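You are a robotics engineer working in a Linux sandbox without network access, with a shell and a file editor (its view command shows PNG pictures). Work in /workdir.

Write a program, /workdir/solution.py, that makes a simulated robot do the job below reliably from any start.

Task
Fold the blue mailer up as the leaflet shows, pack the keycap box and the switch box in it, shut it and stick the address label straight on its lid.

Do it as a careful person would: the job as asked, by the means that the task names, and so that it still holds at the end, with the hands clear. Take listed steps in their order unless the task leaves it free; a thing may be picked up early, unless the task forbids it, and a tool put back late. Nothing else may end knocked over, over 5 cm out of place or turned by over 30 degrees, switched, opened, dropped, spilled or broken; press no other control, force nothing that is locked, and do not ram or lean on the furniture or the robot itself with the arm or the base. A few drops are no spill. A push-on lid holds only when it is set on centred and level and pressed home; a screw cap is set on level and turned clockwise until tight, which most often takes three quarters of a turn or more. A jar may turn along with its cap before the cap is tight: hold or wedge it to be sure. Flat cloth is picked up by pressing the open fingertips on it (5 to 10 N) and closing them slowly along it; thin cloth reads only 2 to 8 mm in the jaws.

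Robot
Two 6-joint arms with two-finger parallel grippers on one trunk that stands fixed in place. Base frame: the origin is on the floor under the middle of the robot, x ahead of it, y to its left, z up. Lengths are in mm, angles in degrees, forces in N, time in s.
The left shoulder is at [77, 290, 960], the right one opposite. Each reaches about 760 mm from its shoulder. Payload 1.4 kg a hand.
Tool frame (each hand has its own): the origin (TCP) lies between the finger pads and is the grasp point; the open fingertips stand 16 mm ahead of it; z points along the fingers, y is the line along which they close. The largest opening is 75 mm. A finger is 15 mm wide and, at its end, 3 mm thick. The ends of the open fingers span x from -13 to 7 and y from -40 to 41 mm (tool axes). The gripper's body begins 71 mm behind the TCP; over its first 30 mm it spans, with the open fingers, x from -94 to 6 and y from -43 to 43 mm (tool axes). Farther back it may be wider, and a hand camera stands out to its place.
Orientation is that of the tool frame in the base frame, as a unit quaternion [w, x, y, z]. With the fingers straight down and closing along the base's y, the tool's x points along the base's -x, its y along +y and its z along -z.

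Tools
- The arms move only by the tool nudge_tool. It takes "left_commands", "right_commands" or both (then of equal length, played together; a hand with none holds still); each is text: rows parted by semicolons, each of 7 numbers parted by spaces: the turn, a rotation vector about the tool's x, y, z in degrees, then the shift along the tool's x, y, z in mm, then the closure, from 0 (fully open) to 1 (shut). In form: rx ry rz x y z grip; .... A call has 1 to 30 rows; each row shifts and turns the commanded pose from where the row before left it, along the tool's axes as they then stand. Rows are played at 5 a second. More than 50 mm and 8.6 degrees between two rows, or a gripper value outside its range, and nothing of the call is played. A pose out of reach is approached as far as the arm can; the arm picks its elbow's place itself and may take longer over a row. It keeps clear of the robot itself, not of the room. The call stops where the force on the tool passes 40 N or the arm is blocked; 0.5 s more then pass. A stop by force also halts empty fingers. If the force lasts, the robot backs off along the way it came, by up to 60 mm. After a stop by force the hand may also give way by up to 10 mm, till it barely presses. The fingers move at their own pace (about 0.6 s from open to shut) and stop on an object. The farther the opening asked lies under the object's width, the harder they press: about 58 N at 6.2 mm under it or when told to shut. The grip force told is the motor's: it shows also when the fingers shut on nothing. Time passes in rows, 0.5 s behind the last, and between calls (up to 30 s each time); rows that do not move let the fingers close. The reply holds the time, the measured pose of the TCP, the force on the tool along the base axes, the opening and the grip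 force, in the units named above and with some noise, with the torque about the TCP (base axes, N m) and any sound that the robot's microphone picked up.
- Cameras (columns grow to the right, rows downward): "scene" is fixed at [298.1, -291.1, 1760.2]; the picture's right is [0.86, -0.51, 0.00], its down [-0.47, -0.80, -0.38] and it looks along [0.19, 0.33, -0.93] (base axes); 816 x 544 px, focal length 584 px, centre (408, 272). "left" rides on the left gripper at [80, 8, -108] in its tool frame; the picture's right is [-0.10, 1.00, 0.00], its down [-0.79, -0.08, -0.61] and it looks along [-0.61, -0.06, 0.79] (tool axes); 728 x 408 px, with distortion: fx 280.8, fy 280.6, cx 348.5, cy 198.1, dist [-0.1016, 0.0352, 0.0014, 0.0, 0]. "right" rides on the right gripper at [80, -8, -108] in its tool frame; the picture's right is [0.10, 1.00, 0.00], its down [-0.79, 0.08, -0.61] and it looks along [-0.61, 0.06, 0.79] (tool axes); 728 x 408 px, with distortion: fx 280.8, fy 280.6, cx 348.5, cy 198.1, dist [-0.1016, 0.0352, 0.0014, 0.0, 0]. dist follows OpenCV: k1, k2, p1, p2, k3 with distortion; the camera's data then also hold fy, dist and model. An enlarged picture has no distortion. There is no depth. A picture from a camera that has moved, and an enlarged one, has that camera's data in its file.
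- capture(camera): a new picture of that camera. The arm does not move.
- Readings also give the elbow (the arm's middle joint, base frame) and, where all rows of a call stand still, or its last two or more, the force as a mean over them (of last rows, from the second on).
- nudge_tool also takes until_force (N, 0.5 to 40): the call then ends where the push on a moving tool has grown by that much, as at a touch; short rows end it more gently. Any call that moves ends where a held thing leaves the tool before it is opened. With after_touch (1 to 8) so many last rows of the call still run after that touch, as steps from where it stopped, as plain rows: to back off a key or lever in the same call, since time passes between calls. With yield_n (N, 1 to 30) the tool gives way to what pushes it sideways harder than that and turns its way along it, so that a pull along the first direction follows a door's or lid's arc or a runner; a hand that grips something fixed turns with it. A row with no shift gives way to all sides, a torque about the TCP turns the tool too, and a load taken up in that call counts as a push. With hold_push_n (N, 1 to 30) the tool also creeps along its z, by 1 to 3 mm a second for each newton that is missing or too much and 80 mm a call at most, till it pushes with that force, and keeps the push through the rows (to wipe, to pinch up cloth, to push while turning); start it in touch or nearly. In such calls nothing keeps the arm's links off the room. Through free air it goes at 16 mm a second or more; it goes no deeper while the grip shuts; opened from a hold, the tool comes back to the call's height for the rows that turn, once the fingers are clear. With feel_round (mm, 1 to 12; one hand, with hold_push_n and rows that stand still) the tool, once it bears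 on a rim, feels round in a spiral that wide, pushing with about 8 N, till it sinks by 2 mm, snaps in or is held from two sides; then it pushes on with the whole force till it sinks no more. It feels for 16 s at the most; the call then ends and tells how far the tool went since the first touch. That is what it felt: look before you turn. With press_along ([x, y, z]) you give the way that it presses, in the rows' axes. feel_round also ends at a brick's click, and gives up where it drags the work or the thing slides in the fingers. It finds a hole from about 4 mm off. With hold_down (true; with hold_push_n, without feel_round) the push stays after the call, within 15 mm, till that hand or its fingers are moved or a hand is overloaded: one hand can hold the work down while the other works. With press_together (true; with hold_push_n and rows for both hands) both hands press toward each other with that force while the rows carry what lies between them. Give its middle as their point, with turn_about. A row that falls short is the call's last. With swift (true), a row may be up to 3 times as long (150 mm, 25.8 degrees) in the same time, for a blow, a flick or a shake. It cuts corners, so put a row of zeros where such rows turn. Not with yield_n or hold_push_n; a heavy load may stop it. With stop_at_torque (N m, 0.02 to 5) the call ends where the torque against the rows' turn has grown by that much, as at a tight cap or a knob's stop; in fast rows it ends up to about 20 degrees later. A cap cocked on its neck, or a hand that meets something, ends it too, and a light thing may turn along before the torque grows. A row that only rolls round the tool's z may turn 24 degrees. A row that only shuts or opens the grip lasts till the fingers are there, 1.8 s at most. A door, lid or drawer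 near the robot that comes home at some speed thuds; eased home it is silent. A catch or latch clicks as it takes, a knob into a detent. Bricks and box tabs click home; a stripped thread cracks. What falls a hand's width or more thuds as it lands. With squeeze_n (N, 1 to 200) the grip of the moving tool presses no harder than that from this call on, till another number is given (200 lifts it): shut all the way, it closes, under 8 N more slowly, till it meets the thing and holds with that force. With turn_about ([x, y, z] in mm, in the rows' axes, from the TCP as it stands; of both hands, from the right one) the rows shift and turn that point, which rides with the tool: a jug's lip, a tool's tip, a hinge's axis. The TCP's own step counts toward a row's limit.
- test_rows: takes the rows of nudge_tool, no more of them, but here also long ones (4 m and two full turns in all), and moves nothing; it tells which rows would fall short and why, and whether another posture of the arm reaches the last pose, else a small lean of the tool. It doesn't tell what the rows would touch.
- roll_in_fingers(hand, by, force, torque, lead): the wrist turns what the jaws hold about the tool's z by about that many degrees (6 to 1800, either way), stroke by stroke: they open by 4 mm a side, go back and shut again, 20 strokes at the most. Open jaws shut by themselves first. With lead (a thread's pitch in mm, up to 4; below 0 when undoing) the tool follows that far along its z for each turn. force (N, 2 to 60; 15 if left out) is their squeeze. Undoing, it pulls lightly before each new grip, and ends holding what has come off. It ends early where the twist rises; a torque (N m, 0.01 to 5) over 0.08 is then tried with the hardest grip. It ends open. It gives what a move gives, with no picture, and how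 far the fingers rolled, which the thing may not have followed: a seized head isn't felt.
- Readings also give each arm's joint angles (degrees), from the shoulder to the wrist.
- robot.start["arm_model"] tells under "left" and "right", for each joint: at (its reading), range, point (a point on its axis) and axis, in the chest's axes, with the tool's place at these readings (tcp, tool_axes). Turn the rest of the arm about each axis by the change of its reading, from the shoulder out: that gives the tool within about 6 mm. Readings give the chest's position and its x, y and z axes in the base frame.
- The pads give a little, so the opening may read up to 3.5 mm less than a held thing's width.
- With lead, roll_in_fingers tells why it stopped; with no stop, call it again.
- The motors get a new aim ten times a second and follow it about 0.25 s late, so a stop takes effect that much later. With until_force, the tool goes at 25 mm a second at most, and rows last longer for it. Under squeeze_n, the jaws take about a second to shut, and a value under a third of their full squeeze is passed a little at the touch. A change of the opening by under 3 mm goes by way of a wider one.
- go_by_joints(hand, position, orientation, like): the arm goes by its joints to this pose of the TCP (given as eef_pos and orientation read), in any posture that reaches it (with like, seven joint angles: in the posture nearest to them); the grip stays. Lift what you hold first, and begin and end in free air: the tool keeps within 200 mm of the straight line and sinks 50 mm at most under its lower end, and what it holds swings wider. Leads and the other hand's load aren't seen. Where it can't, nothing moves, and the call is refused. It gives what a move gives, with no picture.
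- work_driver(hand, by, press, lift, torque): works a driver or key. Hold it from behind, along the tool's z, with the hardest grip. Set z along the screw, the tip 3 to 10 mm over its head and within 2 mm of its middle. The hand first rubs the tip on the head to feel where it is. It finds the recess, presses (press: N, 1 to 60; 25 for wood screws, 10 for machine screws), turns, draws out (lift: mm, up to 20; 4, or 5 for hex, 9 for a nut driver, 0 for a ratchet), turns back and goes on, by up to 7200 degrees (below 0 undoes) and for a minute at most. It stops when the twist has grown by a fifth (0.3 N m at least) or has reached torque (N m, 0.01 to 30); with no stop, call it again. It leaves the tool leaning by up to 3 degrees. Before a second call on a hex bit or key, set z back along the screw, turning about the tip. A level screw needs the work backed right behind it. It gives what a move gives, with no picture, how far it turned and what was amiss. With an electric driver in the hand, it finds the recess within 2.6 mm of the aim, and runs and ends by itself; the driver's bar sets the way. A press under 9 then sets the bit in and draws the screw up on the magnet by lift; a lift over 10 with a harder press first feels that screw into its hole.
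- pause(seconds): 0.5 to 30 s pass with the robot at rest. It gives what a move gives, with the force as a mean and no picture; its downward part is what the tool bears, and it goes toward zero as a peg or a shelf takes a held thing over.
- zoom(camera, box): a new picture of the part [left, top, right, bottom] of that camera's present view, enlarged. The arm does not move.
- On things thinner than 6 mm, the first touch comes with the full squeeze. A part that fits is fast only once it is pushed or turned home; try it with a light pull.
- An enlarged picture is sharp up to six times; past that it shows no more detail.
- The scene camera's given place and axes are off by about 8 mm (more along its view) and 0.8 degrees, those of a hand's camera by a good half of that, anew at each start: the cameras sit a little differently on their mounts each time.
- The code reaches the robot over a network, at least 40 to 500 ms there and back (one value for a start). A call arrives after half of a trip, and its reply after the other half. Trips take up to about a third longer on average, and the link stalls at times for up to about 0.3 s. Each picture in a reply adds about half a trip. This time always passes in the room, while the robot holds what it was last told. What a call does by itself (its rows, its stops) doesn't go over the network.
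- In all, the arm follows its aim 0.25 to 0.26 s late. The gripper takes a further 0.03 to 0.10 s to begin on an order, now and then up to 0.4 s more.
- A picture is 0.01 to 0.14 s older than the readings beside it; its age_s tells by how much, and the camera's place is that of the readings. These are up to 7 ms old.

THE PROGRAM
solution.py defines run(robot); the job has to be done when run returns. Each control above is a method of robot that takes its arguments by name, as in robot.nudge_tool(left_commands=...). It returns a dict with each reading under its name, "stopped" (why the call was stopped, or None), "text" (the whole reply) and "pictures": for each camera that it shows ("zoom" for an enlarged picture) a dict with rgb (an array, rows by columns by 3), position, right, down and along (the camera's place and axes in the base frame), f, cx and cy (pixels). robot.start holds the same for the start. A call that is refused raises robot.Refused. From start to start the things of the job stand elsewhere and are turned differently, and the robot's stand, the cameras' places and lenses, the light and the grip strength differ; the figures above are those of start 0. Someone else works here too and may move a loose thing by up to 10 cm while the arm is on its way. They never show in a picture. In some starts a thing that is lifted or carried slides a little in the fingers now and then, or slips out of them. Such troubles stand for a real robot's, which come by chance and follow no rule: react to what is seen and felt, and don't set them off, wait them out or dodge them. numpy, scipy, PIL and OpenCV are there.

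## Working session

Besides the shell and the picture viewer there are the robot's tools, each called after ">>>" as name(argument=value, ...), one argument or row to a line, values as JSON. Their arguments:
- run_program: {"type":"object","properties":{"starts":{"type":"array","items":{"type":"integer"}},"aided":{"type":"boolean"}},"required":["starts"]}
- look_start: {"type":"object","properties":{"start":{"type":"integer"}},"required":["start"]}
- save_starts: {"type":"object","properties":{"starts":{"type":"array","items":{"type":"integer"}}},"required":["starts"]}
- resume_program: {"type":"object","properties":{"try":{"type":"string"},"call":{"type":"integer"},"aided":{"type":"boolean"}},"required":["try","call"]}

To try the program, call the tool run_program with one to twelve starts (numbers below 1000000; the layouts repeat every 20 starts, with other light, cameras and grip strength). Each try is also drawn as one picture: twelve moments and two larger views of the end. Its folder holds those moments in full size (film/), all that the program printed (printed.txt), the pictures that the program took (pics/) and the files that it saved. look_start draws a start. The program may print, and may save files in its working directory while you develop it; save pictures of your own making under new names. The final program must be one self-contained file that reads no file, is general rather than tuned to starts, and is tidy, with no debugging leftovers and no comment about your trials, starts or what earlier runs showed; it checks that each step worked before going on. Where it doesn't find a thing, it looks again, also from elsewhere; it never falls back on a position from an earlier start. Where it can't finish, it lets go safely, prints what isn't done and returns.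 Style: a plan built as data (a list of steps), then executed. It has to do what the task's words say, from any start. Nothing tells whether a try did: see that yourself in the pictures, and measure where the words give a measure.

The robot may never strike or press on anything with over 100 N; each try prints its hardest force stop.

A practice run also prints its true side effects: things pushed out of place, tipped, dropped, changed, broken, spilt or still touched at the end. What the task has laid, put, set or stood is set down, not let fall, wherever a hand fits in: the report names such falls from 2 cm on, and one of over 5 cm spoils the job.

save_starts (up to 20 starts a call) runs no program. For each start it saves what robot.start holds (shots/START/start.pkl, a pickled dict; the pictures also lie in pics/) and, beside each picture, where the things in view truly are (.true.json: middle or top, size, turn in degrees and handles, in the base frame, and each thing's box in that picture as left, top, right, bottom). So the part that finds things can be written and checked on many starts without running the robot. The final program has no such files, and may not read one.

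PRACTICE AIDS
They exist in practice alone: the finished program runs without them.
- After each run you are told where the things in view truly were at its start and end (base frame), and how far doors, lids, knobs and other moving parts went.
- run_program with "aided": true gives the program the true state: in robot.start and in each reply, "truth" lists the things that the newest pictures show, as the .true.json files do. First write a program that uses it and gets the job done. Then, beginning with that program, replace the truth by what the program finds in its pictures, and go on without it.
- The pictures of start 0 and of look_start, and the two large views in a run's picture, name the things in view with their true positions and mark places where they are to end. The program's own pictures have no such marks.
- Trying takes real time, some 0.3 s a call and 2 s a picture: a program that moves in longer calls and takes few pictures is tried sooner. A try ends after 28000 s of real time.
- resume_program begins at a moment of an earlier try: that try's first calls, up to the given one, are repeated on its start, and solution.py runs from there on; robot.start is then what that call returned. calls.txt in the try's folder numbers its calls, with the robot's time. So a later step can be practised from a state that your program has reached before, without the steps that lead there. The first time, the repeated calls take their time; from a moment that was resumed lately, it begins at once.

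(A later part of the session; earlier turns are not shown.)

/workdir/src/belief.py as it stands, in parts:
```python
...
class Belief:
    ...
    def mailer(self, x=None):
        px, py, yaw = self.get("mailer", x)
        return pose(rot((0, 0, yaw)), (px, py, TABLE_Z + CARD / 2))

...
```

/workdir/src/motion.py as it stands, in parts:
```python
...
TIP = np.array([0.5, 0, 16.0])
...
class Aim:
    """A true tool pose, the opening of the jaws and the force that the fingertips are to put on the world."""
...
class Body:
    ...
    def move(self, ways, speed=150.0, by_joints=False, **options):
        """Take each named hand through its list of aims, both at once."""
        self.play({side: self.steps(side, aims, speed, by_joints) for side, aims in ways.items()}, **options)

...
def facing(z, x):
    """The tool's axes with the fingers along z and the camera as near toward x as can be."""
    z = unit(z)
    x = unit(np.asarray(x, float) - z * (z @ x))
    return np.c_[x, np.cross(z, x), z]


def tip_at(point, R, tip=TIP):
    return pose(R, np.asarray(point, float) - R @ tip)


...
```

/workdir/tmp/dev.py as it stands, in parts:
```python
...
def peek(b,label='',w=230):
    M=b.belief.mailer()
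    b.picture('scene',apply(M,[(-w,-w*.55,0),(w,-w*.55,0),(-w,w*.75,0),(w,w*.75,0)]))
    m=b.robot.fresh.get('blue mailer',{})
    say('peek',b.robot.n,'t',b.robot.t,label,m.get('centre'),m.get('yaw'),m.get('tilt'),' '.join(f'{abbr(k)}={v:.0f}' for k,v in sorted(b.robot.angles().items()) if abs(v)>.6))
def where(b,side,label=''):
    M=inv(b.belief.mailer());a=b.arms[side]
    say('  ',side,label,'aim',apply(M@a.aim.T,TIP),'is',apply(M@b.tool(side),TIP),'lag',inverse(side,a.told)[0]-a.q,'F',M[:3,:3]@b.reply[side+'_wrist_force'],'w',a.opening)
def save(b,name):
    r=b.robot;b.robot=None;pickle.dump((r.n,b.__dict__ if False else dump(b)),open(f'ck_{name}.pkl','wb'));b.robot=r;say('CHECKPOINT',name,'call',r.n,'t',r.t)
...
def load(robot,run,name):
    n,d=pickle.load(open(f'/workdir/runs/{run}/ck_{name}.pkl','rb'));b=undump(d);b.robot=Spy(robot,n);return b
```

```bash
cd /workdir && cat src/vision.py src/find.py src/belief.py
```

```text
# ---------------------------------------------------------------- pictures

class View:
    """A picture with its lens; points are given in the camera's own frame."""

    def __init__(self, picture):
        self.rgb = np.asarray(picture["rgb"], np.float32)
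        self.told = pose(Rotation.from_matrix(np.c_[picture["right"], picture["down"], picture["along"]]).as_matrix(),
                         picture["position"])
        self.focal = np.array([picture["f"], picture.get("fy", picture["f"])])
        self.centre = np.array([picture["cx"], picture["cy"]]) - 0.5
        self.dist = np.asarray(picture.get("dist", np.zeros(5)), float)
        self.size = np.array(self.rgb.shape[1::-1])

    def project(self, points):
        points = np.asarray(points, float)
        xy = np.clip(points[..., :2] / np.maximum(points[..., 2:], 1.0), -3, 3)
        x, y = xy[..., 0], xy[..., 1]
        k1, k2, p1, p2, k3 = self.dist
        r2 = np.minimum(x * x + y * y, 3.5)
        radial = 1 + r2 * (k1 + r2 * (k2 + r2 * k3))
        bent = np.stack([x * radial + 2 * p1 * x * y + p2 * (r2 + 2 * x * x),
                         y * radial + 2 * p2 * x * y + p1 * (r2 + 2 * y * y)], -1)
        return bent * self.focal + self.centre

    def holds(self, pixels, margin=2):
        return ((pixels > margin) & (pixels < self.size - 1 - margin)).all(-1)

    def sample(self, pixels, image=None):
        pixels = pixels.astype(np.float32)
        return cv2.remap(self.rgb if image is None else image, pixels[..., 0], pixels[..., 1], cv2.INTER_LINEAR)


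def chroma(rgb):
    """Logarithms of blue over red and of blue over green."""
    logs = np.log(rgb + 4.0)
    return logs[..., 2] - logs[..., 0], logs[..., 2] - logs[..., 1]


def is_blue(rgb):
    over_red, over_green = chroma(rgb)
    return (over_red > 0.42) & (over_green > 0.17)


def is_wood(rgb):
    over_red, over_green = chroma(rgb)
    return (over_red < -0.2) & (over_red > -1.1) & (over_green < -0.13)


def outline_points(view, T, angles, parts):
    """The model's edge samples that lie on its silhouette: panels' indices, pixels and outward normals."""
    poses = {name: T @ P for name, P in panel_poses(angles).items()}
    mask = np.zeros(view.size[::-1], np.uint8)
    pixels = {name: view.project(apply(poses[name], EDGES[name][0])) for name in PANELS}
    for ring in pixels.values():
        for face in (ring[::2], ring[1::2], (ring[::2] + ring[1::2]) / 2):
            cv2.fillPoly(mask, [np.round(face * 8).astype(np.int32)], 255, shift=3)
    chosen, places, normals = {}, [], []
    for name in parts:
        points, tangents = EDGES[name]
        here = pixels[name]
        along = view.project(apply(poses[name], points + tangents)) - here
        normal = along[:, ::-1] * (1, -1) / np.maximum(np.linalg.norm(along, axis=1, keepdims=True), 1e-6)
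        ahead, behind = (view.sample(here[:, None] + normal[:, None] * np.array([[2.0], [3.5], [5.0]]) * s, mask).max(1) > 60
                         for s in (1, -1))
        normal[ahead] *= -1
        twin = here.reshape(-1, 2, 2)[:, ::-1].reshape(-1, 2)
        keep = (ahead != behind) & (((here - twin) * normal).sum(1) >= 0) & view.holds(here)
        chosen[name] = np.flatnonzero(keep)
        places.append(here[keep])
        normals.append(normal[keep])
    return chosen, np.concatenate(places), np.concatenate(normals)


def find_edges(view, pixels, normals, reach):
    """How far along each normal the nearest step from blue card to the table lies; nan where there is none."""
    steps = np.arange(-reach - 4, reach + 4.1, 0.5)
    line = view.sample(pixels[:, None] + steps[:, None] * normals[:, None])
    blue, wood, red = is_blue(line), is_wood(line), line[..., 0]
    count = len(steps) - 16
    part = lambda values, shift: values[:, 8 + shift:8 + shift + count]
    slope = lambda shift: part(red, shift + 2) - part(red, shift - 2)
    low, mid, high = slope(-1), slope(0), slope(1)
    good = ((part(blue, -8) | part(blue, -5)) & (part(wood, 8) | part(wood, 5)) & (mid >= low) & (mid > high)
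            & (mid > 0.3 * (part(red, 7) - part(red, -7))) & (mid > 8))
    shifts = steps[8:8 + count] + 0.25 * (high - low) / np.maximum(2 * mid - low - high, 1e-3)
    best = np.where(good, np.abs(shifts), np.inf).argmin(1)
    rows = np.arange(len(pixels))
    return np.where(good[rows, best], shifts[rows, best], np.nan)


def fit_outline(views, model, sigma, parts=tuple(PANELS), reaches=(40, 25, 14, 8, 4, 3), start=None):
    """Fit parameters with zero-mean priors of spread sigma, so that the model's silhouette meets the pictures'.

    model(x) gives the mailer's pose in each camera and the creases' angles.
    Returns x, its covariance, and for each panel how many of its silhouette points fit and how many there are.
    """
    sigma = np.asarray(sigma, float)
    x = np.zeros(len(sigma)) if start is None else np.array(start, float)
    for reach in reaches:
        cameras, angles = model(x)
        marks = []
        for view, T in zip(views, cameras):
            chosen, pixels, normals = outline_points(view, T, angles, parts)
            shifts = find_edges(view, pixels, normals, reach) if len(pixels) else np.zeros(0)
            marks.append((chosen, pixels + shifts[:, None] * normals, normals))

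        def misses(x):
            cameras, angles = model(x)
            poses, out = panel_poses(angles), []
            for view, T, (chosen, targets, normals) in zip(views, cameras, marks):
                points = np.concatenate([apply(T @ poses[name], EDGES[name][0][i]) for name, i in chosen.items()])
                out.append(((view.project(points) - targets) * normals).sum(1))
            return np.nan_to_num(np.concatenate(out), nan=1e3)

        miss = misses(x)
        J = np.stack([(misses(x + 0.01 * e) - miss) / 0.01 for e in np.eye(len(x))], 1)
        dx = np.zeros(len(x))
        for scale in np.array([1, 0.6, 0.4, 0.3, 0.25, 0.25]) * reach:
            weight = 1 / (1 + ((miss + J @ dx) / scale) ** 2) ** 2 / (2 * scale) ** 2
            H = J.T @ (J * weight[:, None]) + np.diag(sigma ** -2)
            dx = -np.linalg.solve(H, J.T @ (weight * miss) + x / sigma ** 2)
        x = x + dx
    fits = np.abs(misses(x)) < 1.5
    owner = np.array([name for chosen, _, _ in marks for name, i in chosen.items() for _ in i], str)
    return x, np.linalg.inv(H), {name: (int(fits[owner == name].sum()), int((owner == name).sum())) for name in parts}


def twist(x):
    """A small pose from a shift and a rotation vector."""
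    return pose(rot(x[3:6]), x[:3])


def plan_view(view, camera, z, centre, half, cell):
    """The picture redrawn on the level plane z: the image (rows along x, columns along y) and its points."""
    x, y = np.meshgrid(*(np.arange(c - h, c + h, cell) for c, h in zip(centre, half)), indexing="ij")
    points = np.stack([x, y, np.full_like(x, z)], -1)
    local = apply(inv(camera), points)
    pixels = view.project(local)
    pixels[local[..., 2] < 0.45 * np.linalg.norm(local, axis=-1)] = -10
    return view.sample(pixels), points


def find_blank(view, camera):
    """Search the table for the flat blank: its x, y and yaw, and how well it matches (1 is perfect)."""
    cell, size = 5.0, 59
    image, points = plan_view(view, camera, TABLE_Z + CARD, (420.0, 0.0), (600, 620), cell)
    evidence = is_blue(image).astype(np.float32) - is_wood(image)
    best = (-1, None)
    for yaw in range(-180, 180, 3):
        shape = np.zeros((2 * size + 1, 2 * size + 1), np.float32)
        for panel in PANELS.values():
            outline = np.array(panel[3]) @ rot((0, 0, yaw))[:2, :2].T / cell + size
            cv2.fillPoly(shape, [np.round(outline[:, ::-1]).astype(np.int32)], 1.0)
        shape = 2 * shape - cv2.dilate(shape, np.ones((7, 7)))
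        match = cv2.matchTemplate(evidence, shape / np.abs(shape).sum(), cv2.TM_CCORR)
        row, column = np.unravel_index(match.argmax(), match.shape)
        best = max(best, (match.max(), (*points[row + size, column + size, :2], yaw)))
    return np.array(best[1]), best[0]


def find_fingertip(view, near, up):
    """The pixel of a dark fingertip's apex in front of blue card, near a guess; None if it isn't plain."""
    scale = view.focal[0] / 150
    across = np.array([-up[1], up[0]])
    along, aside = np.arange(-22, 14, 0.1), np.arange(-18, 18, 0.1)
    pixels = near + scale * (along[:, None, None] * up + aside[None, :, None] * across)
    patch = cv2.GaussianBlur(view.sample(pixels), (0, 0), 1.5)
    blueness = patch[..., 2] - patch[..., 0]
    finger = chroma(patch)[0] < 0.62 * np.median(chroma(patch[-100:])[0])
    _, blobs = cv2.connectedComponents(cv2.morphologyEx(finger.astype(np.uint8), cv2.MORPH_OPEN, np.ones((7, 7))))
    roots = blobs[0][blobs[0] > 0]
    if not len(roots) or np.median(blueness[-100:]) < 15:
        return None
    rows, columns = np.nonzero(blobs == np.bincount(roots).argmax())
    end = rows > rows.max() - 15
    if rows.max() > len(along) - 10 or np.ptp(columns[end]) > 50:
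        return None
    return pixels[rows.max(), int(round(columns[end].mean()))]


# ---------------------------------------------------------------- what is known of the robot and the mailer

TABLE_Z = 740.0
CREASES = [name for name in PANELS if name != "floor"]
LINK_MASSES = (1.2, 0.9, 0.45, 0.4, 0.6)


def gravity_torque(side, q):
    T, at, along = forward(side, q)
    places = np.array([(at[1] + at[2]) / 2, (at[2] + at[3]) / 2, (at[3] + at[4]) / 2, at[4], apply(T, (-44, 0, -90))])
    weights = np.outer(LINK_MASSES, (0, 0, -9.81e-3))
    return np.array([0.0] + [np.cross(places[j - 1:] - at[j], weights[j - 1:]).sum(0) @ along[j] for j in range(1, 6)])


class Belief:
    """A Kalman filter over the errors of the arms and cameras, the mailer's place and its creases' angles."""

    def __init__(self):
        blocks = {"scene": ([0] * 6, [9, 9, 12, 0.8, 0.8, 0.8]), "mailer": ([0] * 3, [30, 30, 6])}
        blocks.update({name: ([0], [0.05]) for name in CREASES})
        for side in SIGN:
            blocks[side + " offset"] = ([0] * 6, [1.2, 1.2, 1.2, 2, 2, 2])
            blocks[side + " sag"] = ([0, 0.05, 0.25, 0.2, 0, 0], [0.01, 0.1, 0.2, 0.5, 0.5, 0.01])
            blocks[side + " base"] = ([0] * 6, [5, 5, 4, 0.4, 0.4, 0.1])
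            blocks[side + " mount"] = ([0] * 6, [4, 4, 6, 0.4, 0.4, 0.4])
        ends = np.cumsum([len(mean) for mean, _ in blocks.values()])
        self.index = {name: np.arange(end - len(blocks[name][0]), end) for name, end in zip(blocks, ends)}
        self.x = np.concatenate([mean for mean, _ in blocks.values()]).astype(float)
        self.P = np.diag(np.concatenate([spread for _, spread in blocks.values()]) ** 2)

    def get(self, name, x=None):
        return (self.x if x is None else x)[self.index[name]]

    def expect(self, name, mean, spread):
        """Forget what was known of a block and put this guess in its place."""
        i = self.index[name]
        self.x[i] = mean
        self.P[i, :] = self.P[:, i] = 0
        self.P[i, i] = np.square(spread)

    def loosen(self, name, spread):
        i = self.index[name]
        self.P[i, i] += np.square(spread)

    def spread(self, name):
        return np.sqrt(self.P[self.index[name], self.index[name]])

    def mailer(self, x=None):
        px, py, yaw = self.get("mailer", x)
        return pose(rot((0, 0, yaw)), (px, py, TABLE_Z + CARD / 2))

    def angles(self, x=None):
        return {name: self.get(name, x)[0] for name in CREASES}

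    def base(self, side, x=None):
        foot = pose(p=CHAIN[side][0][0])
        return foot @ twist(self.get(side + " base", x)) @ inv(foot)

    def bend(self, side, torque, x=None):
        return self.get(side + " offset", x) + self.get(side + " sag", x) * torque

    def tool(self, side, q, x=None, torque=None):
        """The true tool pose at the joint readings q."""
        torque = gravity_torque(side, q) if torque is None else torque
        return self.base(side, x) @ forward(side, q + self.bend(side, torque, x))[0]

    def joints(self, side, T):
        """The joint readings at which the tool truly is at T."""
        q = inverse(side, inv(self.base(side)) @ T)[0]
        return q - self.bend(side, gravity_torque(side, q))

    def camera(self, name, view, q=None):
        """A function from the state to the true pose of the camera that took a picture."""
        if name == "scene":
            return lambda x=None: view.told @ twist(self.get("scene", x))
        mount, torque = inv(forward(name, q)[0]) @ view.told, gravity_torque(name, q)
        return lambda x=None: self.tool(name, q, x, torque) @ mount @ twist(self.get(name + " mount", x))

    def jacobian(self, measure):
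        here = measure(self.x)
        return np.stack([(measure(self.x + 0.01 * e) - here) / 0.01 for e in np.eye(len(self.x))], 1)

    def observe(self, miss, noise):
        """Take in that miss(state) is zero but for noise."""
        H = self.jacobian(miss)
        gain = self.P @ H.T @ np.linalg.inv(H @ self.P @ H.T + np.eye(len(H)) * noise ** 2)
        self.x = self.x - gain @ miss(self.x)
        self.P = self.P - gain @ H @ self.P

    def see_mailer(self, name, view, q=None, parts=tuple(PANELS), least=25):
        """Fit the mailer to a picture and take the fit in if enough of its outline was found."""
        camera = self.camera(name, view, q)
        T = inv(camera()) @ self.mailer()
        creases = np.concatenate([self.index[crease] for crease in CREASES])

        def measure(x):
            D = inv(T) @ inv(camera(x)) @ self.mailer(x)
            return np.r_[D[:3, 3], rotvec(D[:3, :3]), (x - self.x)[creases]]

        H = self.jacobian(measure)
        play = [0.2] * 3 + [0.1] * 3 if name == "scene" else [0.6] * 3 + [0.2] * 3
        S = H @ self.P @ H.T + np.diag(np.square(play + [0.02] * len(CREASES)))
        L = np.linalg.cholesky(S)

        def model(u):
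            y = L @ u
            return [T @ twist(y)], dict(zip(CREASES, self.x[creases] + y[6:]))

        doubt = 2.5 * np.sqrt(np.diag(S)).max() * view.focal[0] / np.linalg.norm(T[:3, 3])
        reaches = [reach for reach in (60, 45, 32, 22, 14, 8) if reach < 1.5 * doubt] + [5, 3]
        u, cov, score = fit_outline([view], model, np.ones(len(S)), parts, reaches)
        if sum(found for found, _ in score.values()) >= least:
            gain = self.P @ H.T @ np.linalg.inv(S)
            self.x = self.x + gain @ L @ u
            self.P = self.P - gain @ (S - L @ cov @ L.T) @ gain.T
            self.P = (self.P + self.P.T) / 2
        return score
```

```bash
cd /workdir && cat src/motion.py tmp/dev.py tmp/e4.py tmp/e6.py
```

```text
# ---------------------------------------------------------------- moving the arms

STIFFNESS = np.radians([80, 80, 80, 10, 10, 10])    # N m per degree of lag
JAWS = 75.0
TIP = np.array([0.5, 0, 16.0])


class Trouble(Exception):
    """A step didn't come out as it should."""


class Aim:
    """A true tool pose, the opening of the jaws and the force that the fingertips are to put on the world."""

    def __init__(self, T, opening=0.0, force=(0, 0, 0)):
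        self.T, self.opening, self.force = T, opening, np.asarray(force, float)

    def toward(self, other, s):
        return Aim(blend(self.T, other.T, s), (1 - s) * self.opening + s * other.opening,
                   (1 - s) * self.force + s * other.force)

    def but(self, shift=(0, 0, 0), opening=None, force=(0, 0, 0)):
        return Aim(pose(p=shift) @ self.T, self.opening if opening is None else opening, force)


class Arm:
    """One arm's last reading, last aim and the pose that its motors were last told."""

    def __init__(self, side, reply):
        self.side = side
        self.read(reply)
        self.aim = Aim(read_pose(reply, side), self.opening)
        self.halt(reply)

    def halt(self, reply):
        """After a stop, the motors are told to stay where the arm is."""
        self.told, self.aim = read_pose(reply, self.side), self.aim.but()
        self.wanted, self.sense, self.trim = self.q, np.zeros(6), np.zeros(6)

    def read(self, reply):
        self.q = inverse(self.side, read_pose(reply, self.side))[0]
        self.opening = reply[self.side + "_grip_width"]

    def row(self, aim, q):
        """The next row, led ahead of the joint readings q by what friction and the aim's force will take."""
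        T, at, along = forward(self.side, q)
        self.sense = np.clip(self.sense + (q - self.wanted) / 0.12, -1, 1)
        friction = np.array([0.25, 0.2, 0.5, 0.5, 0.53, 0.47]) + (0, 0.06, 0, 0, 0, 0) * np.abs(gravity_torque(self.side, q))
        torque = np.cross(along, apply(T, TIP) - at) @ aim.force / 1000
        lead = q + self.sense * friction + self.trim + torque / STIFFNESS
        told = forward(self.side, np.clip(lead, JOINT_RANGE[:, 0] + (3, 3, 22, 3, 3, 3), JOINT_RANGE[:, 1] - 3))[0]
        step = inv(self.told) @ told
        self.told, self.aim, self.wanted = told, aim, q
        return [*rotvec(step[:3, :3]), *step[:3, 3], np.clip(1 - aim.opening / JAWS, 0, 1)]


class Body:
    """Both arms, moved along true poses."""

    def __init__(self, robot):
        self.robot, self.belief = robot, Belief()
        self.arms = {side: Arm(side, robot.start) for side in SIGN}
        self.lenses = {name: View(picture) for name, picture in robot.start["pictures"].items()}
        self.mounts = {side: inv(self.arms[side].told) @ self.lenses[side].told for side in SIGN}
        self.heard = ""

    def tool(self, side):
        return self.belief.tool(side, self.arms[side].q)

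    def take(self, reply):
        for arm in self.arms.values():
            arm.read(reply)
        self.heard += " ".join(line for line in reply["text"].splitlines() if "sound" in line or "click" in line)
        self.reply = reply

    def reset(self, side, T):
        """Go to a pose as it is read, which also makes the motors' aim known."""
        arm = self.arms[side]
        x, y, z, w = Rotation.from_matrix(T[:3, :3]).as_quat()
        self.take(self.robot.go_by_joints(hand=side, position=T[:3, 3].tolist(), orientation=[w, x, y, z]))
        arm.told, arm.wanted, arm.sense = T, inverse(side, T)[0], np.zeros(6)
        arm.aim = Aim(self.belief.tool(side, arm.wanted), arm.aim.opening)

    def steps(self, side, aims, speed, by_joints):
        """The aims and joint readings, one for each row, along a way."""
        arm, out = self.arms[side], []
        last = Aim(self.belief.tool(side, arm.wanted), arm.aim.opening, arm.aim.force)
        last_q = arm.wanted
        for aim in aims:
            q = self.belief.joints(side, aim.T)
            D = inv(last.T) @ aim.T
            effort = max(np.linalg.norm(D[:3, 3]), 4 * np.linalg.norm(rotvec(D[:3, :3])), 4 * np.abs(q - last_q).max())
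            count = int(max(effort / (0.2 * speed), np.linalg.norm(aim.force - last.force) / 5,
                            abs(aim.opening - last.opening) / min(25, 0.4 * speed))) + 1
            for s in np.arange(1, count + 1) / count:
                between = last.toward(aim, s)
                out.append((between, last_q + s * (q - last_q) if by_joints else self.belief.joints(side, between.T)))
            last, last_q = aim, q
        return out

    def play(self, steps, **options):
        count = max(map(len, steps.values()))
        for first in range(0, count, 30):
            rows = {side: np.array([self.arms[side].row(*way[min(i, len(way) - 1)]) for i in range(first, min(count, first + 30))])
                    for side, way in steps.items()}
            every = np.concatenate(list(rows.values()))
            swift = np.linalg.norm(every[:, :3], axis=1).max() > 8.5 or np.linalg.norm(every[:, 3:6], axis=1).max() > 49
            commands = {side + "_commands": "; ".join(" ".join(f"{v:.4f}" for v in row) for row in table)
                        for side, table in rows.items()}
            reply = self.robot.nudge_tool(swift=bool(swift), **commands, **options)
            self.take(reply)
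            if reply["stopped"] or "short by" in reply["text"]:
                for side in steps:
                    self.arms[side].halt(reply)
                raise Trouble(f"the arm was stopped ({reply['stopped'] or 'out of reach'})")

    def move(self, ways, speed=150.0, by_joints=False, **options):
        """Take each named hand through its list of aims, both at once."""
        self.play({side: self.steps(side, aims, speed, by_joints) for side, aims in ways.items()}, **options)

    def settle(self, side, within=1.0):
        """Take out what friction has left between a free hand and its aim."""
        arm = self.arms[side]
        q = self.belief.joints(side, arm.aim.T)
        for _ in range(3):
            if np.linalg.norm(apply(self.tool(side), TIP) - apply(arm.aim.T, TIP)) < within:
                break
            short = np.sign(q - arm.q) == np.sign(arm.sense)
            arm.trim = np.clip(np.where(short, arm.trim + (q - arm.q), 0), -1, 1)
            arm.wanted = arm.q
            self.play({side: [(arm.aim, q)]})
        arm.trim = np.zeros(6)

    def picture(self, name, points=None):
        """A new picture; with points, enlarged to just hold them."""
        if points is None:
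            return View(self.robot.capture(camera=name)["pictures"][name])
        lens = self.lenses[name]
        camera = self.belief.camera(name, lens)() if name == "scene" else self.tool(name) @ self.mounts[name]
        pixels = lens.project(apply(inv(camera), points))
        half = lens.size / 2 * np.clip((np.ptp(pixels, axis=0) / lens.size).max(), 1 / 6, 1)
        middle = np.clip((pixels.min(0) + pixels.max(0)) / 2, half, lens.size - half)
        box = [int(round(v)) for v in (*(middle - half), *(middle + half))]
        return View(self.robot.zoom(camera=name, box=box)["pictures"]["zoom"])

    def camera(self, name, view):
        return self.belief.camera(name, view, None if name == "scene" else self.arms[name].q)()

    def look(self, name, parts=tuple(PANELS), margin=25):
        """Update the belief from a picture of the mailer; gives the fit's score."""
        if name != "scene":
            return self.belief.see_mailer(name, self.picture(name), self.arms[name].q, parts)
        poses = panel_poses(self.belief.angles())
        points = np.concatenate([apply(self.belief.mailer() @ poses[part], EDGES[part][0][::8]) for part in PANELS])
        points = np.concatenate([points + shift for shift in np.r_[np.eye(3), -np.eye(3)] * margin])
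        return self.belief.see_mailer(name, self.picture(name, points), None, parts)

    def see_fingertips(self, side):
        """Learn how the hand's camera sits from where it sees the open fingertips, with the blank behind them."""
        arm, mount = self.arms[side], self.mounts[side]
        frame = [(x, y, z) for x, z in ((20, 25), (-5, -15)) for y in (-58, 58)]
        view = self.picture(side, apply(self.tool(side), frame))
        tips = np.array([(5.6, s * (arm.opening / 2 + 1.0), 15.7) for s in (-1, 1)])
        guesses, behind = (view.project(apply(inv(mount), tips - (0, 0, back))) for back in (0, 20))
        found = [find_fingertip(view, guess, unit(guess - root)) for guess, root in zip(guesses, behind)]
        if any(tip is None for tip in found):
            return False
        self.belief.observe(lambda x: (view.project(apply(inv(mount @ twist(self.belief.get(side + " mount", x))), tips))
                                       - found).ravel(), 0.15 * view.focal[0] / 150)
        return True


def facing(z, x):
    """The tool's axes with the fingers along z and the camera as near toward x as can be."""
    z = unit(z)
    x = unit(np.asarray(x, float) - z * (z @ x))
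    return np.c_[x, np.cross(z, x), z]


def tip_at(point, R, tip=TIP):
    return pose(R, np.asarray(point, float) - R @ tip)


def parked(side):
    return pose(facing((0, 0, -1), (-1, -0.6 * SIGN[side], 0)), (250, 430 * SIGN[side], 1010))

# ---- development helpers
import pickle,time,os,sys
np.set_printoptions(suppress=True,linewidth=200,precision=1)
_out=open('log.txt','w')
def say(*a): print(*a,file=_out,flush=True)
SHORT={'front wall':'front','back wall':'back','lid':'lid','tuck flap':'tuck'}
for _s in SIGN:
    for _a,_b in [('front ear','front ear'),('back ear','back ear'),('lid wing','wing'),('outer wall','outer'),('wall top','top'),('inner wall','inner')]: SHORT[f'{_s} {_a}']=f'{_s} {_b}'
def abbr(n): return ''.join(w[0] for w in n.split()).upper() if ' ' in n else n
class Spy:
    def __init__(self,robot,n=0):
        self.r=robot;self.n=n;self.start=robot.start;self.Refused=robot.Refused;self.truth={};self.t=0;self.fresh={}
        for t in robot.start.get('truth',[]): self.truth[t['name']]=t
    def __getattr__(self,k):
        f=getattr(self.r,k)
        def g(**kw):
            self.n+=1
            r=f(**kw);self.t=r.get('t',self.t)
            if r.get('pictures'):
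                self.fresh={t['name']:t for t in r.get('truth',[])};self.truth.update(self.fresh)
            odd=[l for l in r['text'].splitlines() if k in('nudge_tool','go_by_joints','pause') and not l.startswith(('t:','left_','right_','chest','left joints allow','right joints allow'))]
            if odd: say('   !',self.n,k,odd)
            return r
        return g
    def angles(self): return {SHORT[n[12:]]:t['now'] for n,t in self.fresh.items() if n[12:] in SHORT}
def peek(b,label='',w=230):
    M=b.belief.mailer()
    b.picture('scene',apply(M,[(-w,-w*.55,0),(w,-w*.55,0),(-w,w*.75,0),(w,w*.75,0)]))
    m=b.robot.fresh.get('blue mailer',{})
    say('peek',b.robot.n,'t',b.robot.t,label,m.get('centre'),m.get('yaw'),m.get('tilt'),' '.join(f'{abbr(k)}={v:.0f}' for k,v in sorted(b.robot.angles().items()) if abs(v)>.6))
def where(b,side,label=''):
    M=inv(b.belief.mailer());a=b.arms[side]
    say('  ',side,label,'aim',apply(M@a.aim.T,TIP),'is',apply(M@b.tool(side),TIP),'lag',inverse(side,a.told)[0]-a.q,'F',M[:3,:3]@b.reply[side+'_wrist_force'],'w',a.opening)
def save(b,name):
    r=b.robot;b.robot=None;pickle.dump((r.n,b.__dict__ if False else dump(b)),open(f'ck_{name}.pkl','wb'));b.robot=r;say('CHECKPOINT',name,'call',r.n,'t',r.t)
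def dump(o):
    if type(o).__name__ in CLS(): return ('@',type(o).__name__,{k:dump(v) for k,v in o.__dict__.items()})
    if isinstance(o,dict): return {k:dump(v) for k,v in o.items()}
    if isinstance(o,list): return [dump(v) for v in o]
    return o
def CLS(): return {k:v for k,v in globals().items() if isinstance(v,type) and k in('Body','Job','Arm','Aim','Belief','View')}
def undump(o):
    if isinstance(o,tuple) and len(o)==3 and isinstance(o[0],str) and o[0]=='@':
        c=CLS()[o[1]];x=c.__new__(c);x.__dict__.update({k:undump(v) for k,v in o[2].items()});return x
    if isinstance(o,dict): return {k:undump(v) for k,v in o.items()}
    if isinstance(o,list): return [undump(v) for v in o]
    return o
def load(robot,run,name):
    n,d=pickle.load(open(f'/workdir/runs/{run}/ck_{name}.pkl','rb'));b=undump(d);b.robot=Spy(robot,n);return b

def run(robot):
    b=Body(Spy(robot));B=b.belief
    for s in SIGN: b.reset(s,parked(s))
    v=b.picture('scene');m,sc=find_blank(v,v.told);say(m,sc)
    B.expect('mailer',m,(8,8,3));say(np.sum(list(b.look('scene').values()),0),B.get('mailer'))
    M=B.mailer()
    for s in SIGN:
        foot=CHAIN[s][0][0]
        for k,(h,lean,side,roll) in enumerate([(50,25,0,0),(110,10,0,-70),(100,15,0,70),(70,45,0,0),(80,15,30,20),(80,15,-30,-20)]):
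            p=apply(M,(0,10,h));out=unit((p-foot)*(1,1,0));ac=np.cross((0,0,1),out)
            z=unit(np.tan(np.radians(lean))*out+np.tan(np.radians(side))*ac-(0,0,1))
            R=facing(z,-out)@rot((0,0,roll))
            if k==0:
                ray=R@unit((-75,0,124));p=apply(M,(0,20,0))-ray*h/-ray[2]
            T=tip_at(p,R)
            b.move({s:[Aim(T,75)]},350,True)
            if k==0: say('tips',b.see_fingertips(s),B.get(s+' mount'))
            before=b.tool(s)
            sc=np.sum(list(b.look(s).values()),0)
            say(s,inverse(s,T)[1],sc,b.tool(s)[:3,3]-before[:3,3],B.get('mailer'),B.get(s+' offset'),B.get(s+' mount'))
        b.move({s:[Aim(parked(s),0)]},350,True)
    save(b,'cal')
    M=B.mailer()
    for s in SIGN:
        R=M[:3,:3]@facing((SIGN[s]*.3,0.1,-1),(0,-1,0))
        a=Aim(tip_at(apply(M,(0,0,30)),R))
        b.move({s:[a]},300,True);where(b,s);b.settle(s);where(b,s)
        for h in (22,24,26,28,30): b.move({s:[a.but((0,0,-h))]},50);where(b,s)
        for f in [(0,0,-5),(0,0,-10),(0,0,-20),(5,0,-20),(-5,0,-20),(0,5,-20),(0,-5,-20)]:
            b.move({s:[a.but((0,0,-28),force=f)]},50);where(b,s,str(f))
            T,P,A=forward(s,b.arms[s].q);say('       tau',(-np.c_[np.cross(A,T[:3,3]-P)/1000,A]@np.r_[b.reply[s+'_wrist_force'],b.reply[s+'_wrist_torque']]).round(2).tolist())
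        b.move({s:[a.but((0,0,-28)),a]},50)
        b.move({s:[Aim(parked(s),0)]},350,True)
    peek(b)

def run(robot):
    b=load(robot,'006_start10','cal');B=b.belief;M=B.mailer()
    sd=lambda a:np.sin(np.radians(a));cd=lambda a:np.cos(np.radians(a))
    def at(p,z,x,f=(0,0,0),w=0):
        R=facing(z,x)
        return Aim(M@tip_at(p,R,TIP+(0,-np.sign(R[2,1])*w/2,0)),w,M[:3,:3]@np.array(f,float))
    hz,hx=(-.5,.2,-1),(1,-.3,0);rx=(0,-1,0)
    b.move({'right':[at((30,0,30),hz,hx)],'left':[at((-208,25,30),(.5,0,-1),rx)]},350,True)
    b.move({'right':[at((30,0,6),hz,hx),at((30,0,1),hz,hx),at((30,0,1),hz,hx,(0,0,-15))]},100)
    for tau,w,F in [(20,0,8),(20,20,6),(40,0,6),(45,20,4),(60,20,4),(60,0,4)]:
        rz=(sd(tau),0,-cd(tau))
        A=lambda x,h,f=(0,0,0):at((-x,25,h),rz,rx,np.multiply(f,(-1,1,1)),w)
        say('variant',tau,w,F,inverse('left',A(200,0).T))
        try:
          b.move({'left':[A(208,12)]},250)
          b.move({'left':[A(208,0),A(208,-1,(0,0,-2))]},30);where(b,'left')
          b.move({'left':[A(199,-1,(-1,0,-2)),A(199,-1,(-F,0,-2))]},30);where(b,'left')
          b.move({'left':[A(199,12,(-F,0,0))]},30);where(b,'left');peek(b)
          b.move({'left':[A(199,12),A(215,20)]},200)
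        except Trouble as e: where(b,'left');say(e)
```

View /workdir/start0/pics/000_scene.png

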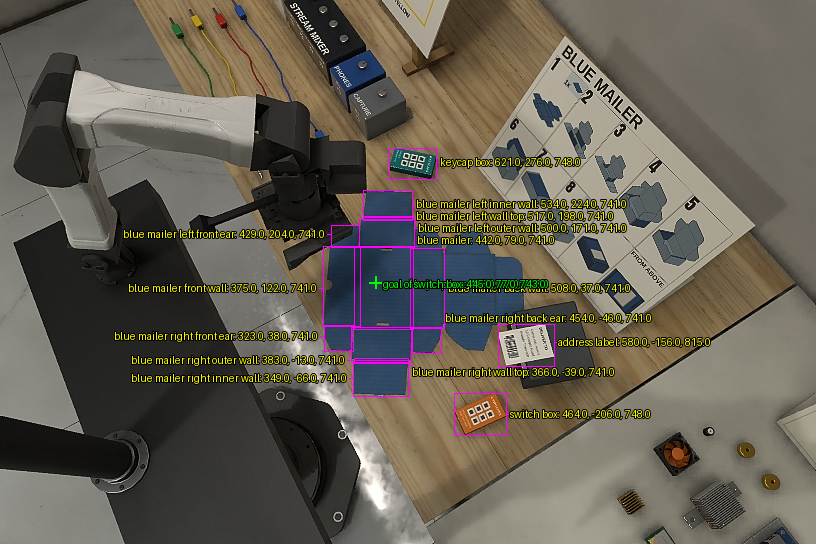

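```bash
cd /workdir && cat tmp/e5.py tmp/lib.py tmp/mont.py; ls shots/10 shots/10/pics; python3 -c "
import json
for t in json.load(open('shots/10/pics/000_scene.true.json')): print(t)
" | cut -c1-330
```

```text
def run(robot):
    b=load(robot,'006_start10','cal');B=b.belief;M=B.mailer()
    sd=lambda a:np.sin(np.radians(a));cd=lambda a:np.cos(np.radians(a))
    def at(p,z,x,f=(0,0,0),w=0): return Aim(M@tip_at(p,facing(z,x)),w,M[:3,:3]@np.array(f,float))
    hz,hx=(.5,.2,-1),(-1,-.3,0)
    rz,rx=(-sd(20),0,-cd(20)),(0,-1,0)
    b.move({'left':[at((-30,0,30),hz,hx)],'right':[at((208,-25,30),rz,rx)]},350,True)
    b.move({'left':[at((-30,0,1),hz,hx),at((-30,0,1),hz,hx,(0,0,-12))],'right':[at((208,-25,-1.5),rz,rx,(0,0,-1))]},60)
    where(b,'left');where(b,'right')
    b.move({'right':[at((199,-25,-1.5),rz,rx,(-1,0,-1)),at((199,-25,-1.5),rz,rx,(-3,0,-1))]},30);where(b,'right');peek(b)
    for h in (4,15):
        b.move({'right':[at((199,-25,h),rz,rx,(-3,0,0))]},30);where(b,'right');peek(b)
    arc=lambda a,r=45:at((80+r*cd(a)+3*sd(a),-25,r*sd(a)),(-sd(45),0,-cd(45)),rx)
    b.move({'right':[arc(a,r) for a,r in((10,105),(25,90),(40,80))]},60);where(b,'right');peek(b)
    b.move({'right':[arc(10,105)]},60);where(b,'right');peek(b,'released')
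    b.move({'right':[arc(40,80),arc(55,50),arc(70,45)]},60);where(b,'right');peek(b)
    b.move({'right':[arc(20,90)]},60);where(b,'right');peek(b,'released')
    for a in (90,110,130):
        b.move({'right':[arc(x) for x in range(60,a+1,10)]},60);where(b,'right');peek(b)
        b.move({'right':[arc(90),arc(30,90)]},60);where(b,'right');peek(b,'released')
    b.robot.pause(seconds=20);peek(b,'later')
    save(b,'x')
import pickle,sys,glob,os,time
for _f in open('/workdir/src/ORDER').read().split():
    exec(compile(open(f'/workdir/src/{_f}').read(),f'/workdir/src/{_f}','exec'))
np.set_printoptions(suppress=True,linewidth=200,precision=1)
def overlay(view,T,angles,name=None,k=1):
    im=cv2.resize(np.ascontiguousarray(view.rgb[...,::-1]).astype(np.uint8),None,fx=k,fy=k)
    for n,P in panel_poses(angles).items():
        p=(view.project(apply(T@P,[(x,y,0) for x,y in PANELS[n][3]]))+.5)*k-.5
        cv2.polylines(im,[np.round(p*8).astype(np.int32)],True,(0,255,255),1,cv2.LINE_AA,shift=3)
    if name: cv2.imwrite(name,im)
    return im
import sys,glob
from PIL import Image,ImageDraw
# usage: mont.py out cols width files...
out,cols,w=sys.argv[1],int(sys.argv[2]),int(sys.argv[3]);fs=sys.argv[4:]
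h=w*2//3;rows=(len(fs)+cols-1)//cols
W=Image.new('RGB',(cols*w,rows*h))
for i,f in enumerate(fs):
    im=Image.open(f).convert('RGB');s=min(w/im.width,h/im.height);im=im.resize((int(im.width*s),int(im.height*s)),Image.LANCZOS)
    im=im.point(lambda v:255*(v/255)**0.75)
    ImageDraw.Draw(im).text((3,3),f.split('/')[-1][:-4],fill=(255,255,0))
    W.paste(im,(w*(i%cols),h*(i//cols)))
W.save(out)
shots/10:
pics
start.pkl

shots/10/pics:
000_left.json
000_left.png
000_left.true.json
000_right.json
000_right.png
000_right.true.json
000_scene.json
000_scene.png
000_scene.true.json
time_s
things
```

```bash
cd /workdir && cat > tmp/e7.py <<'EOF'

def run(robot):
    b=load(robot,'006_start10','cal');B=b.belief;M=B.mailer()
    sd=lambda a:np.sin(np.radians(a));cd=lambda a:np.cos(np.radians(a))
    def at(p,z,x,f=(0,0,0),w=0):
        R=facing(z,x)
        return Aim(M@tip_at(p,R,TIP+(0,-np.sign(R[2,1])*w/2,0)),w,M[:3,:3]@np.array(f,float))
    hz,hx=(-.7,.2,-1),(1,-.3,0);rx=(0,-1,0)
    b.move({'right':[at((45,0,30),hz,hx)],'left':[at((-208,25,30),(.5,0,-1),rx)]},350,True)
    b.move({'right':[at((45,0,6),hz,hx),at((45,0,1),hz,hx),at((45,0,1),hz,hx,(0,0,-15))]},100)
    A=lambda x,h,f=(0,0,0),tau=58,w=20:at((-x,20,h),(sd(tau),0,-cd(tau)),rx,np.multiply(f,(-1,1,1)),w)
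    b.move({'left':[A(208,12)]},250)
    b.move({'left':[A(208,0),A(208,-1,(0,0,-2)),A(199,-1,(-1,0,-2)),A(196,-1,(-4,0,-2)),A(192,12,(-1,0,0))]},30)
    arc=lambda a,r=45,tau=58:A(80+r*cd(a)+3*sd(a),r*sd(a)-3*cd(a),tau=tau,w=0)
    b.move({'left':[A(185,30),A(172,55)]},60);peek(b)
    b.move({'left':[A(158,75),A(140,90,tau=45),A(120,100,tau=30)]},60);peek(b)
    b.move({'left':[A(135,135,tau=30),A(200,120)]},100);peek(b,'released')
    b.robot.pause(seconds=10);peek(b,'later')
    b.move({'left':[A(215,60,w=0),A(210,8,w=0),A(185,8,w=0)]},100)
    for a in (70,90,110,130):
        b.move({'left':[arc(20,90),arc(45,65)]+[arc(x,tau=65) for x in range(60,a+1,10)]},100);where(b,'left');peek(b)
        b.move({'left':[arc(min(a,90)),arc(45,65),arc(15,105)]},100);peek(b,'released')
    b.robot.pause(seconds=20);peek(b,'later')
    save(b,'x')
EOF
./mk tmp/e7.py
```

```text
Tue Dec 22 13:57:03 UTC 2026
```

>>> resume_program(
  try="006_start10",
  call=32,
  aided=true,
)

```text
start 10: the program ran to its end; ended at 124 s after 31 calls; force stops 0; side effects: post box is still touched; picture: runs/010_start10/film.png
truly, at the start (base frame, mm): blue mailer middle [302.0, 50.0, 741.0], turned -88.0 degrees; keycap box middle [575.0, 260.0, 748.0], turned -105.0 degrees; blue mailer inside top [306.0, 50.0, 743.0], turned -88.0 degrees; switch box middle [386.0, -183.0, 748.0], turned -41.0 degrees; address label middle [466.0, -133.0, 815.0], turned -86.0 degrees; blue mailer left back ear middle [377.0, 151.0, 741.0], turned to 0.0 degrees (shut 90.0, open 0.0); blue mailer left wall top middle [298.0, 191.0, 741.0], turned to -0.0 degrees (shut 90.0, open 0.0); blue mailer left outer wall middle [299.0, 159.0, 741.0], turned to -0.0 degrees (shut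 90.0, open 0.0); blue mailer left inner wall middle [297.0, 222.0, 741.0], turned to -0.0 degrees (shut 90.0, open 0.0); blue mailer right inner wall middle [307.0, -121.0, 741.0], turned to -0.0 degrees (shut 90.0, open 0.0); blue mailer right wall top middle [306.0, -90.0, 741.0], turned to -0.0 degrees (shut 90.0, open 0.0); label feeder middle [509.0, -130.0, 777.0], turned -86.0 degrees; blue mailer left lid wing middle [456.0, 145.0, 741.0], turned to 0.0 degrees (shut 90.0, open 0.0); blue mailer right outer wall middle [305.0, -59.0, 741.0], turned to -0.0 degrees (shut 90.0, open 0.0); blue mailer right back ear middle [383.0, -46.0, 741.0], turned to 0.0 degrees (shut 90.0, open 0.0); blue mailer left front ear middle [222.0, 147.0, 741.0], turned to -0.0 degrees (shut 90.0, open 0.0)
truly, at the end (base frame, mm): blue mailer middle [303.0, 51.0, 741.0], turned -88.0 degrees; keycap box middle [575.0, 260.0, 748.0], turned -105.0 degrees; blue mailer inside top [307.0, 51.0, 743.0], turned -88.0 degrees; switch box middle [386.0, -183.0, 748.0], turned -41.0 degrees; address label middle [466.0, -133.0, 815.0], turned -86.0 degrees; blue mailer right outer wall middle [306.0, -58.0, 742.0], turned to 0.1 degrees (shut 90.0, open 0.0); blue mailer right front ear middle [228.0, -50.0, 742.0], turned to 0.0 degrees (shut 90.0, open 0.0); blue mailer right wall top middle [307.0, -90.0, 742.0], turned to -0.0 degrees (shut 90.0, open 0.0); blue mailer front wall middle [224.0, 48.0, 742.0], turned to 0.0 degrees (shut 90.0, open 0.0); blue mailer left wall top middle [300.0, 155.0, 797.0], turned to 15.0 degrees (shut 90.0, open 0.0); blue mailer right back ear middle [383.0, -46.0, 742.0], turned to 0.0 degrees (shut 90.0, open 0.0); blue mailer left inner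 wall middle [299.0, 159.0, 828.0], turned to 2.9 degrees (shut 90.0, open 0.0); blue mailer left outer wall middle [300.0, 143.0, 768.0], turned to 65.4 degrees (shut 90.0, open 0.0); blue mailer back wall middle [382.0, 53.0, 741.0], turned to 0.0 degrees (shut 90.0, open 0.0); blue mailer left back ear middle [377.0, 152.0, 742.0], turned to 0.0 degrees (shut 90.0, open 0.0); blue mailer right inner wall middle [308.0, -121.0, 742.0], turned to -0.0 degrees (shut 90.0, open 0.0)
truly, parts that move: blue mailer left back ear turns from 90 (shut) to 0 (open) degrees: 0 at the start, 0 to 0 on the way, 0 at the end; blue mailer left wall top turns from 90 (shut) to 0 (open) degrees: -0 at the start, -0 to 29.8 on the way, 15 at the end; blue mailer left outer wall turns from 90 (shut) to 0 (open) degrees: -0 at the start, -0 to 127.4 on the way, 65.4 at the end; blue mailer left inner wall turns from 90 (shut) to 0 (open) degrees: -0 at the start, -0 to 15.5 on the way, 2.9 at the end; blue mailer right inner wall turns from 90 (shut) to 0 (open) degrees: -0 at the start, -0 to -0 on the way, -0 at the end; blue mailer right wall top turns from 90 (shut) to 0 (open) degrees: -0 at the start, -0 to -0 on the way, -0 at the end; blue mailer left lid wing turns from 90 (shut) to 0 (open) degrees: 0 at the start, 0 to 0 on the way, 0 at the end; blue mailer right outer wall turns from 90 (shut) to 0 (open) degrees: -0 at the start, -0 to 0.1 on the way, 0.1 at the end
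```

```bash
cd /workdir && ./last 13 4 400
```

```text
runs/010_start10
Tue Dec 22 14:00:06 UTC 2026
peek 38 t 51.7  [302.0, 51.0, 741.0] -88.0 0 LI=16 LO=4 LT=30
peek 40 t 56.2  [302.0, 51.0, 741.0] -88.0 0 LI=1 LO=1 LT=13
peek 42 t 59.8 released [303.0, 51.0, 741.0] -88.0 0 LI=1 LO=1 LT=13
peek 44 t 71.3 later [303.0, 51.0, 741.0] -88.0 0 LI=1 LO=1 LT=13
   left  aim [-98.2  20.   41.3] is [-96.3  20.7  52.8] lag [ 0.6 -0.   0.6 -1.7  2.1 -0.1] F [-5.3  3.7  0.1] w 0.0
peek 47 t 77.2  [303.0, 51.0, 741.0] -88.0 0 LI=3 LO=75 LT=16
peek 49 t 80.5 released [303.0, 51.0, 741.0] -88.0 0 LI=3 LO=36 LT=15
   left  aim [-83.  20.  45.] is [-82.9  18.5  50.3] lag [ 0.6 -0.5  0.5 -1.5  1.1  0.7] F [ 0.1 -1.   0.5] w 0.0
peek 51 t 83.6  [303.0, 51.0, 741.0] -88.0 0 LI=3 LO=91 LT=15
peek 53 t 87.0 released [303.0, 51.0, 741.0] -88.0 0 LI=3 LO=45 LT=15
   left  aim [-67.4  20.   43.3] is [-68.2  17.7  46.7] lag [ 0.5  0.2  0.5 -1.9  1.1  0.8] F [-3.8  0.1  2.1] w 0.0
peek 55 t 90.6  [303.0, 51.0, 741.0] -88.0 0 LI=3 LO=107 LT=15
peek 57 t 94.1 released [303.0, 51.0, 741.0] -88.0 0 LI=3 LO=54 LT=15
   left  aim [-53.4  20.   36.4] is [-56.4  17.5  35.2] lag [ 0.7  0.7  0.2 -1.5  0.2  0.7] F [-3.8  0.2  2. ] w 0.0
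peek 59 t 98.1  [303.0, 51.0, 741.0] -88.0 0 LI=3 LO=127 LT=15
peek 61 t 101.8 released [303.0, 51.0, 741.0] -88.0 0 LI=3 LO=65 LT=15
peek 63 t 123.2 later [303.0, 51.0, 741.0] -88.0 0 LI=3 LO=65 LT=15
CHECKPOINT x call 63 t 123.2
```

View /workdir/tmp/a.png

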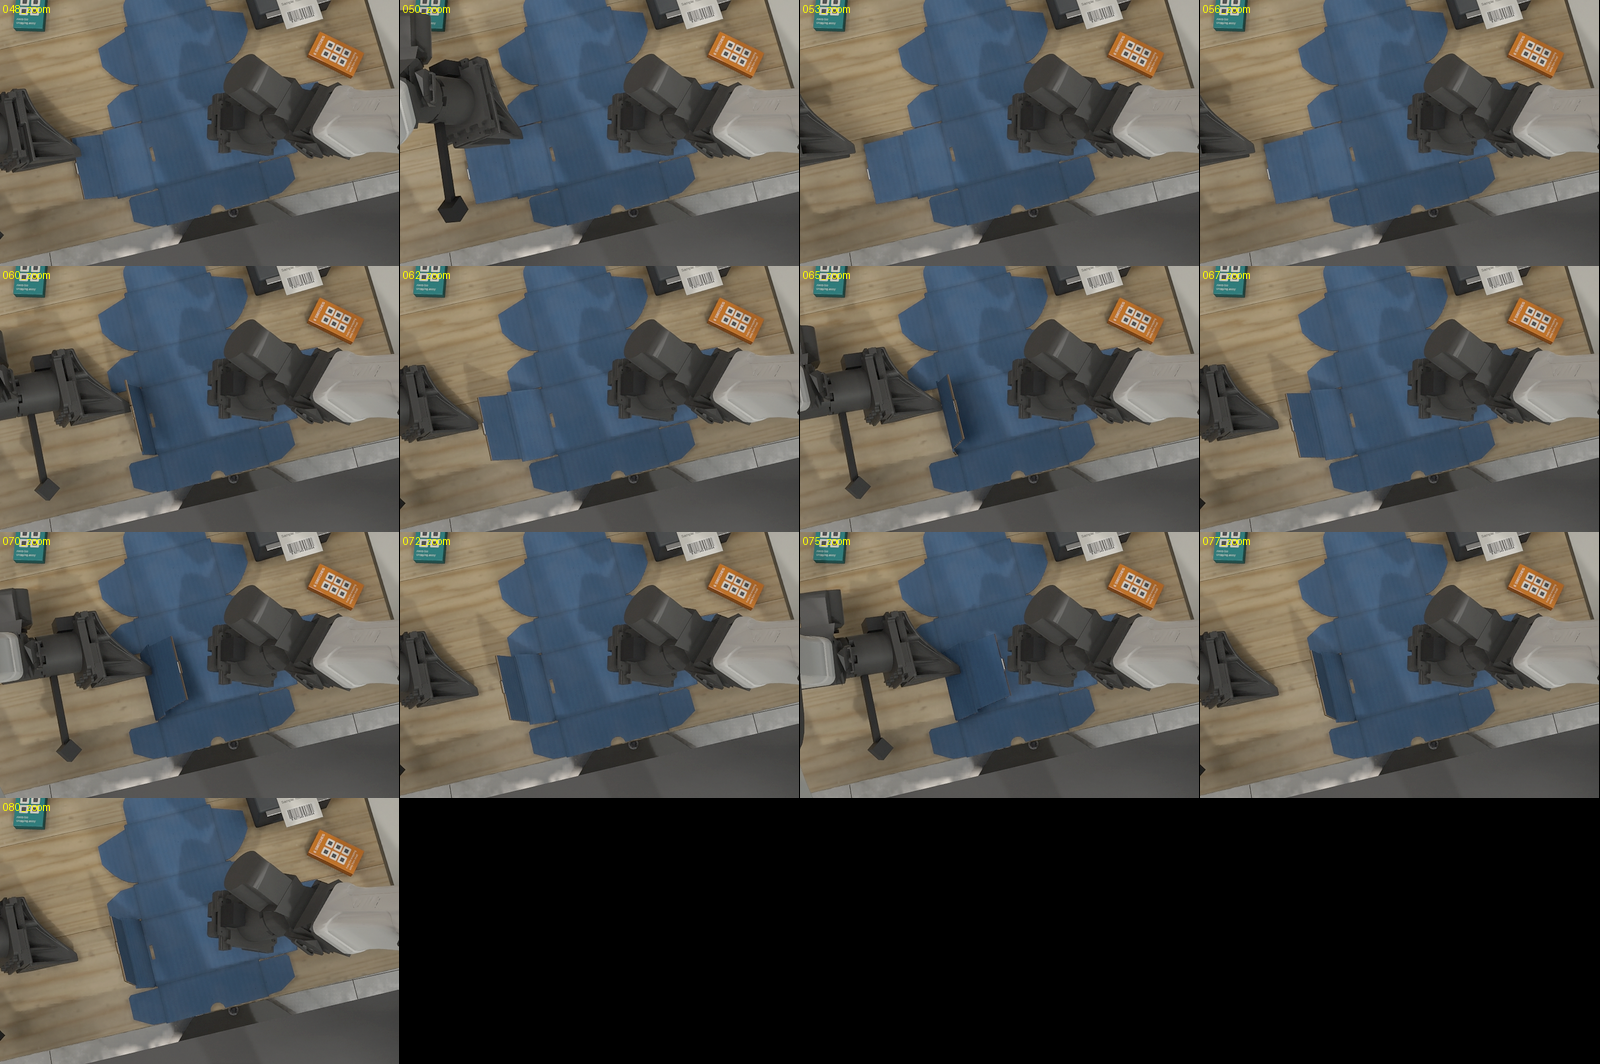

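```bash
cd /workdir && cat >> tmp/dev.py <<'EOF'
sd=lambda a:np.sin(np.radians(a));cd=lambda a:np.cos(np.radians(a))
EOF
cat > tmp/e8.py <<'EOF'

def run(robot):
    b=load(robot,'010_start10','x');B=b.belief;M=B.mailer()
    def at(p,z,x,f=(0,0,0),w=0):
        R=facing(z,x)
        return Aim(M@tip_at(p,R,TIP+(0,-np.sign(R[2,1])*w/2,0)),w,M[:3,:3]@np.array(f,float))
    hz,hx=(-.7,.2,-1),(1,-.3,0);rx=(0,-1,0)
    b.move({'right':[at((45,0,10),hz,hx),at((72,25,10),hz,hx),at((72,25,1),hz,hx),at((72,25,1),hz,hx,(0,0,-15))]},100)
    A=lambda x,h,f=(0,0,0),tau=58,w=20:at((-x,20,h),(sd(tau),0,-cd(tau)),rx,np.multiply(f,(-1,1,1)),w)
    arc=lambda a,r=45,tau=50,F=0:A(80+r*cd(a)+3*sd(a),r*sd(a)-3*cd(a),tau=tau,w=0,f=(-F*sd(a),0,F*cd(a)))
    b.move({'left':[arc(45,65)]+[arc(x) for x in range(60,131,10)]},100);peek(b)
    b.robot.pause(seconds=10)
    b.move({'left':[arc(90),arc(55,50)]},100);peek(b,'released after hold')
    for a,F in ((150,0),(170,0),(180,5)):
        b.move({'left':[arc(x,tau=45 if x<140 else 25) for x in range(60,a+1,10)]+[arc(a,tau=25,F=F)]},100);where(b,'left');peek(b)
        b.move({'left':[arc(130),arc(90),arc(55,50)]},100);peek(b,'released')
    save(b,'x')
EOF
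./mk tmp/e8.py
```

```text
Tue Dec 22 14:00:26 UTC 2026
```

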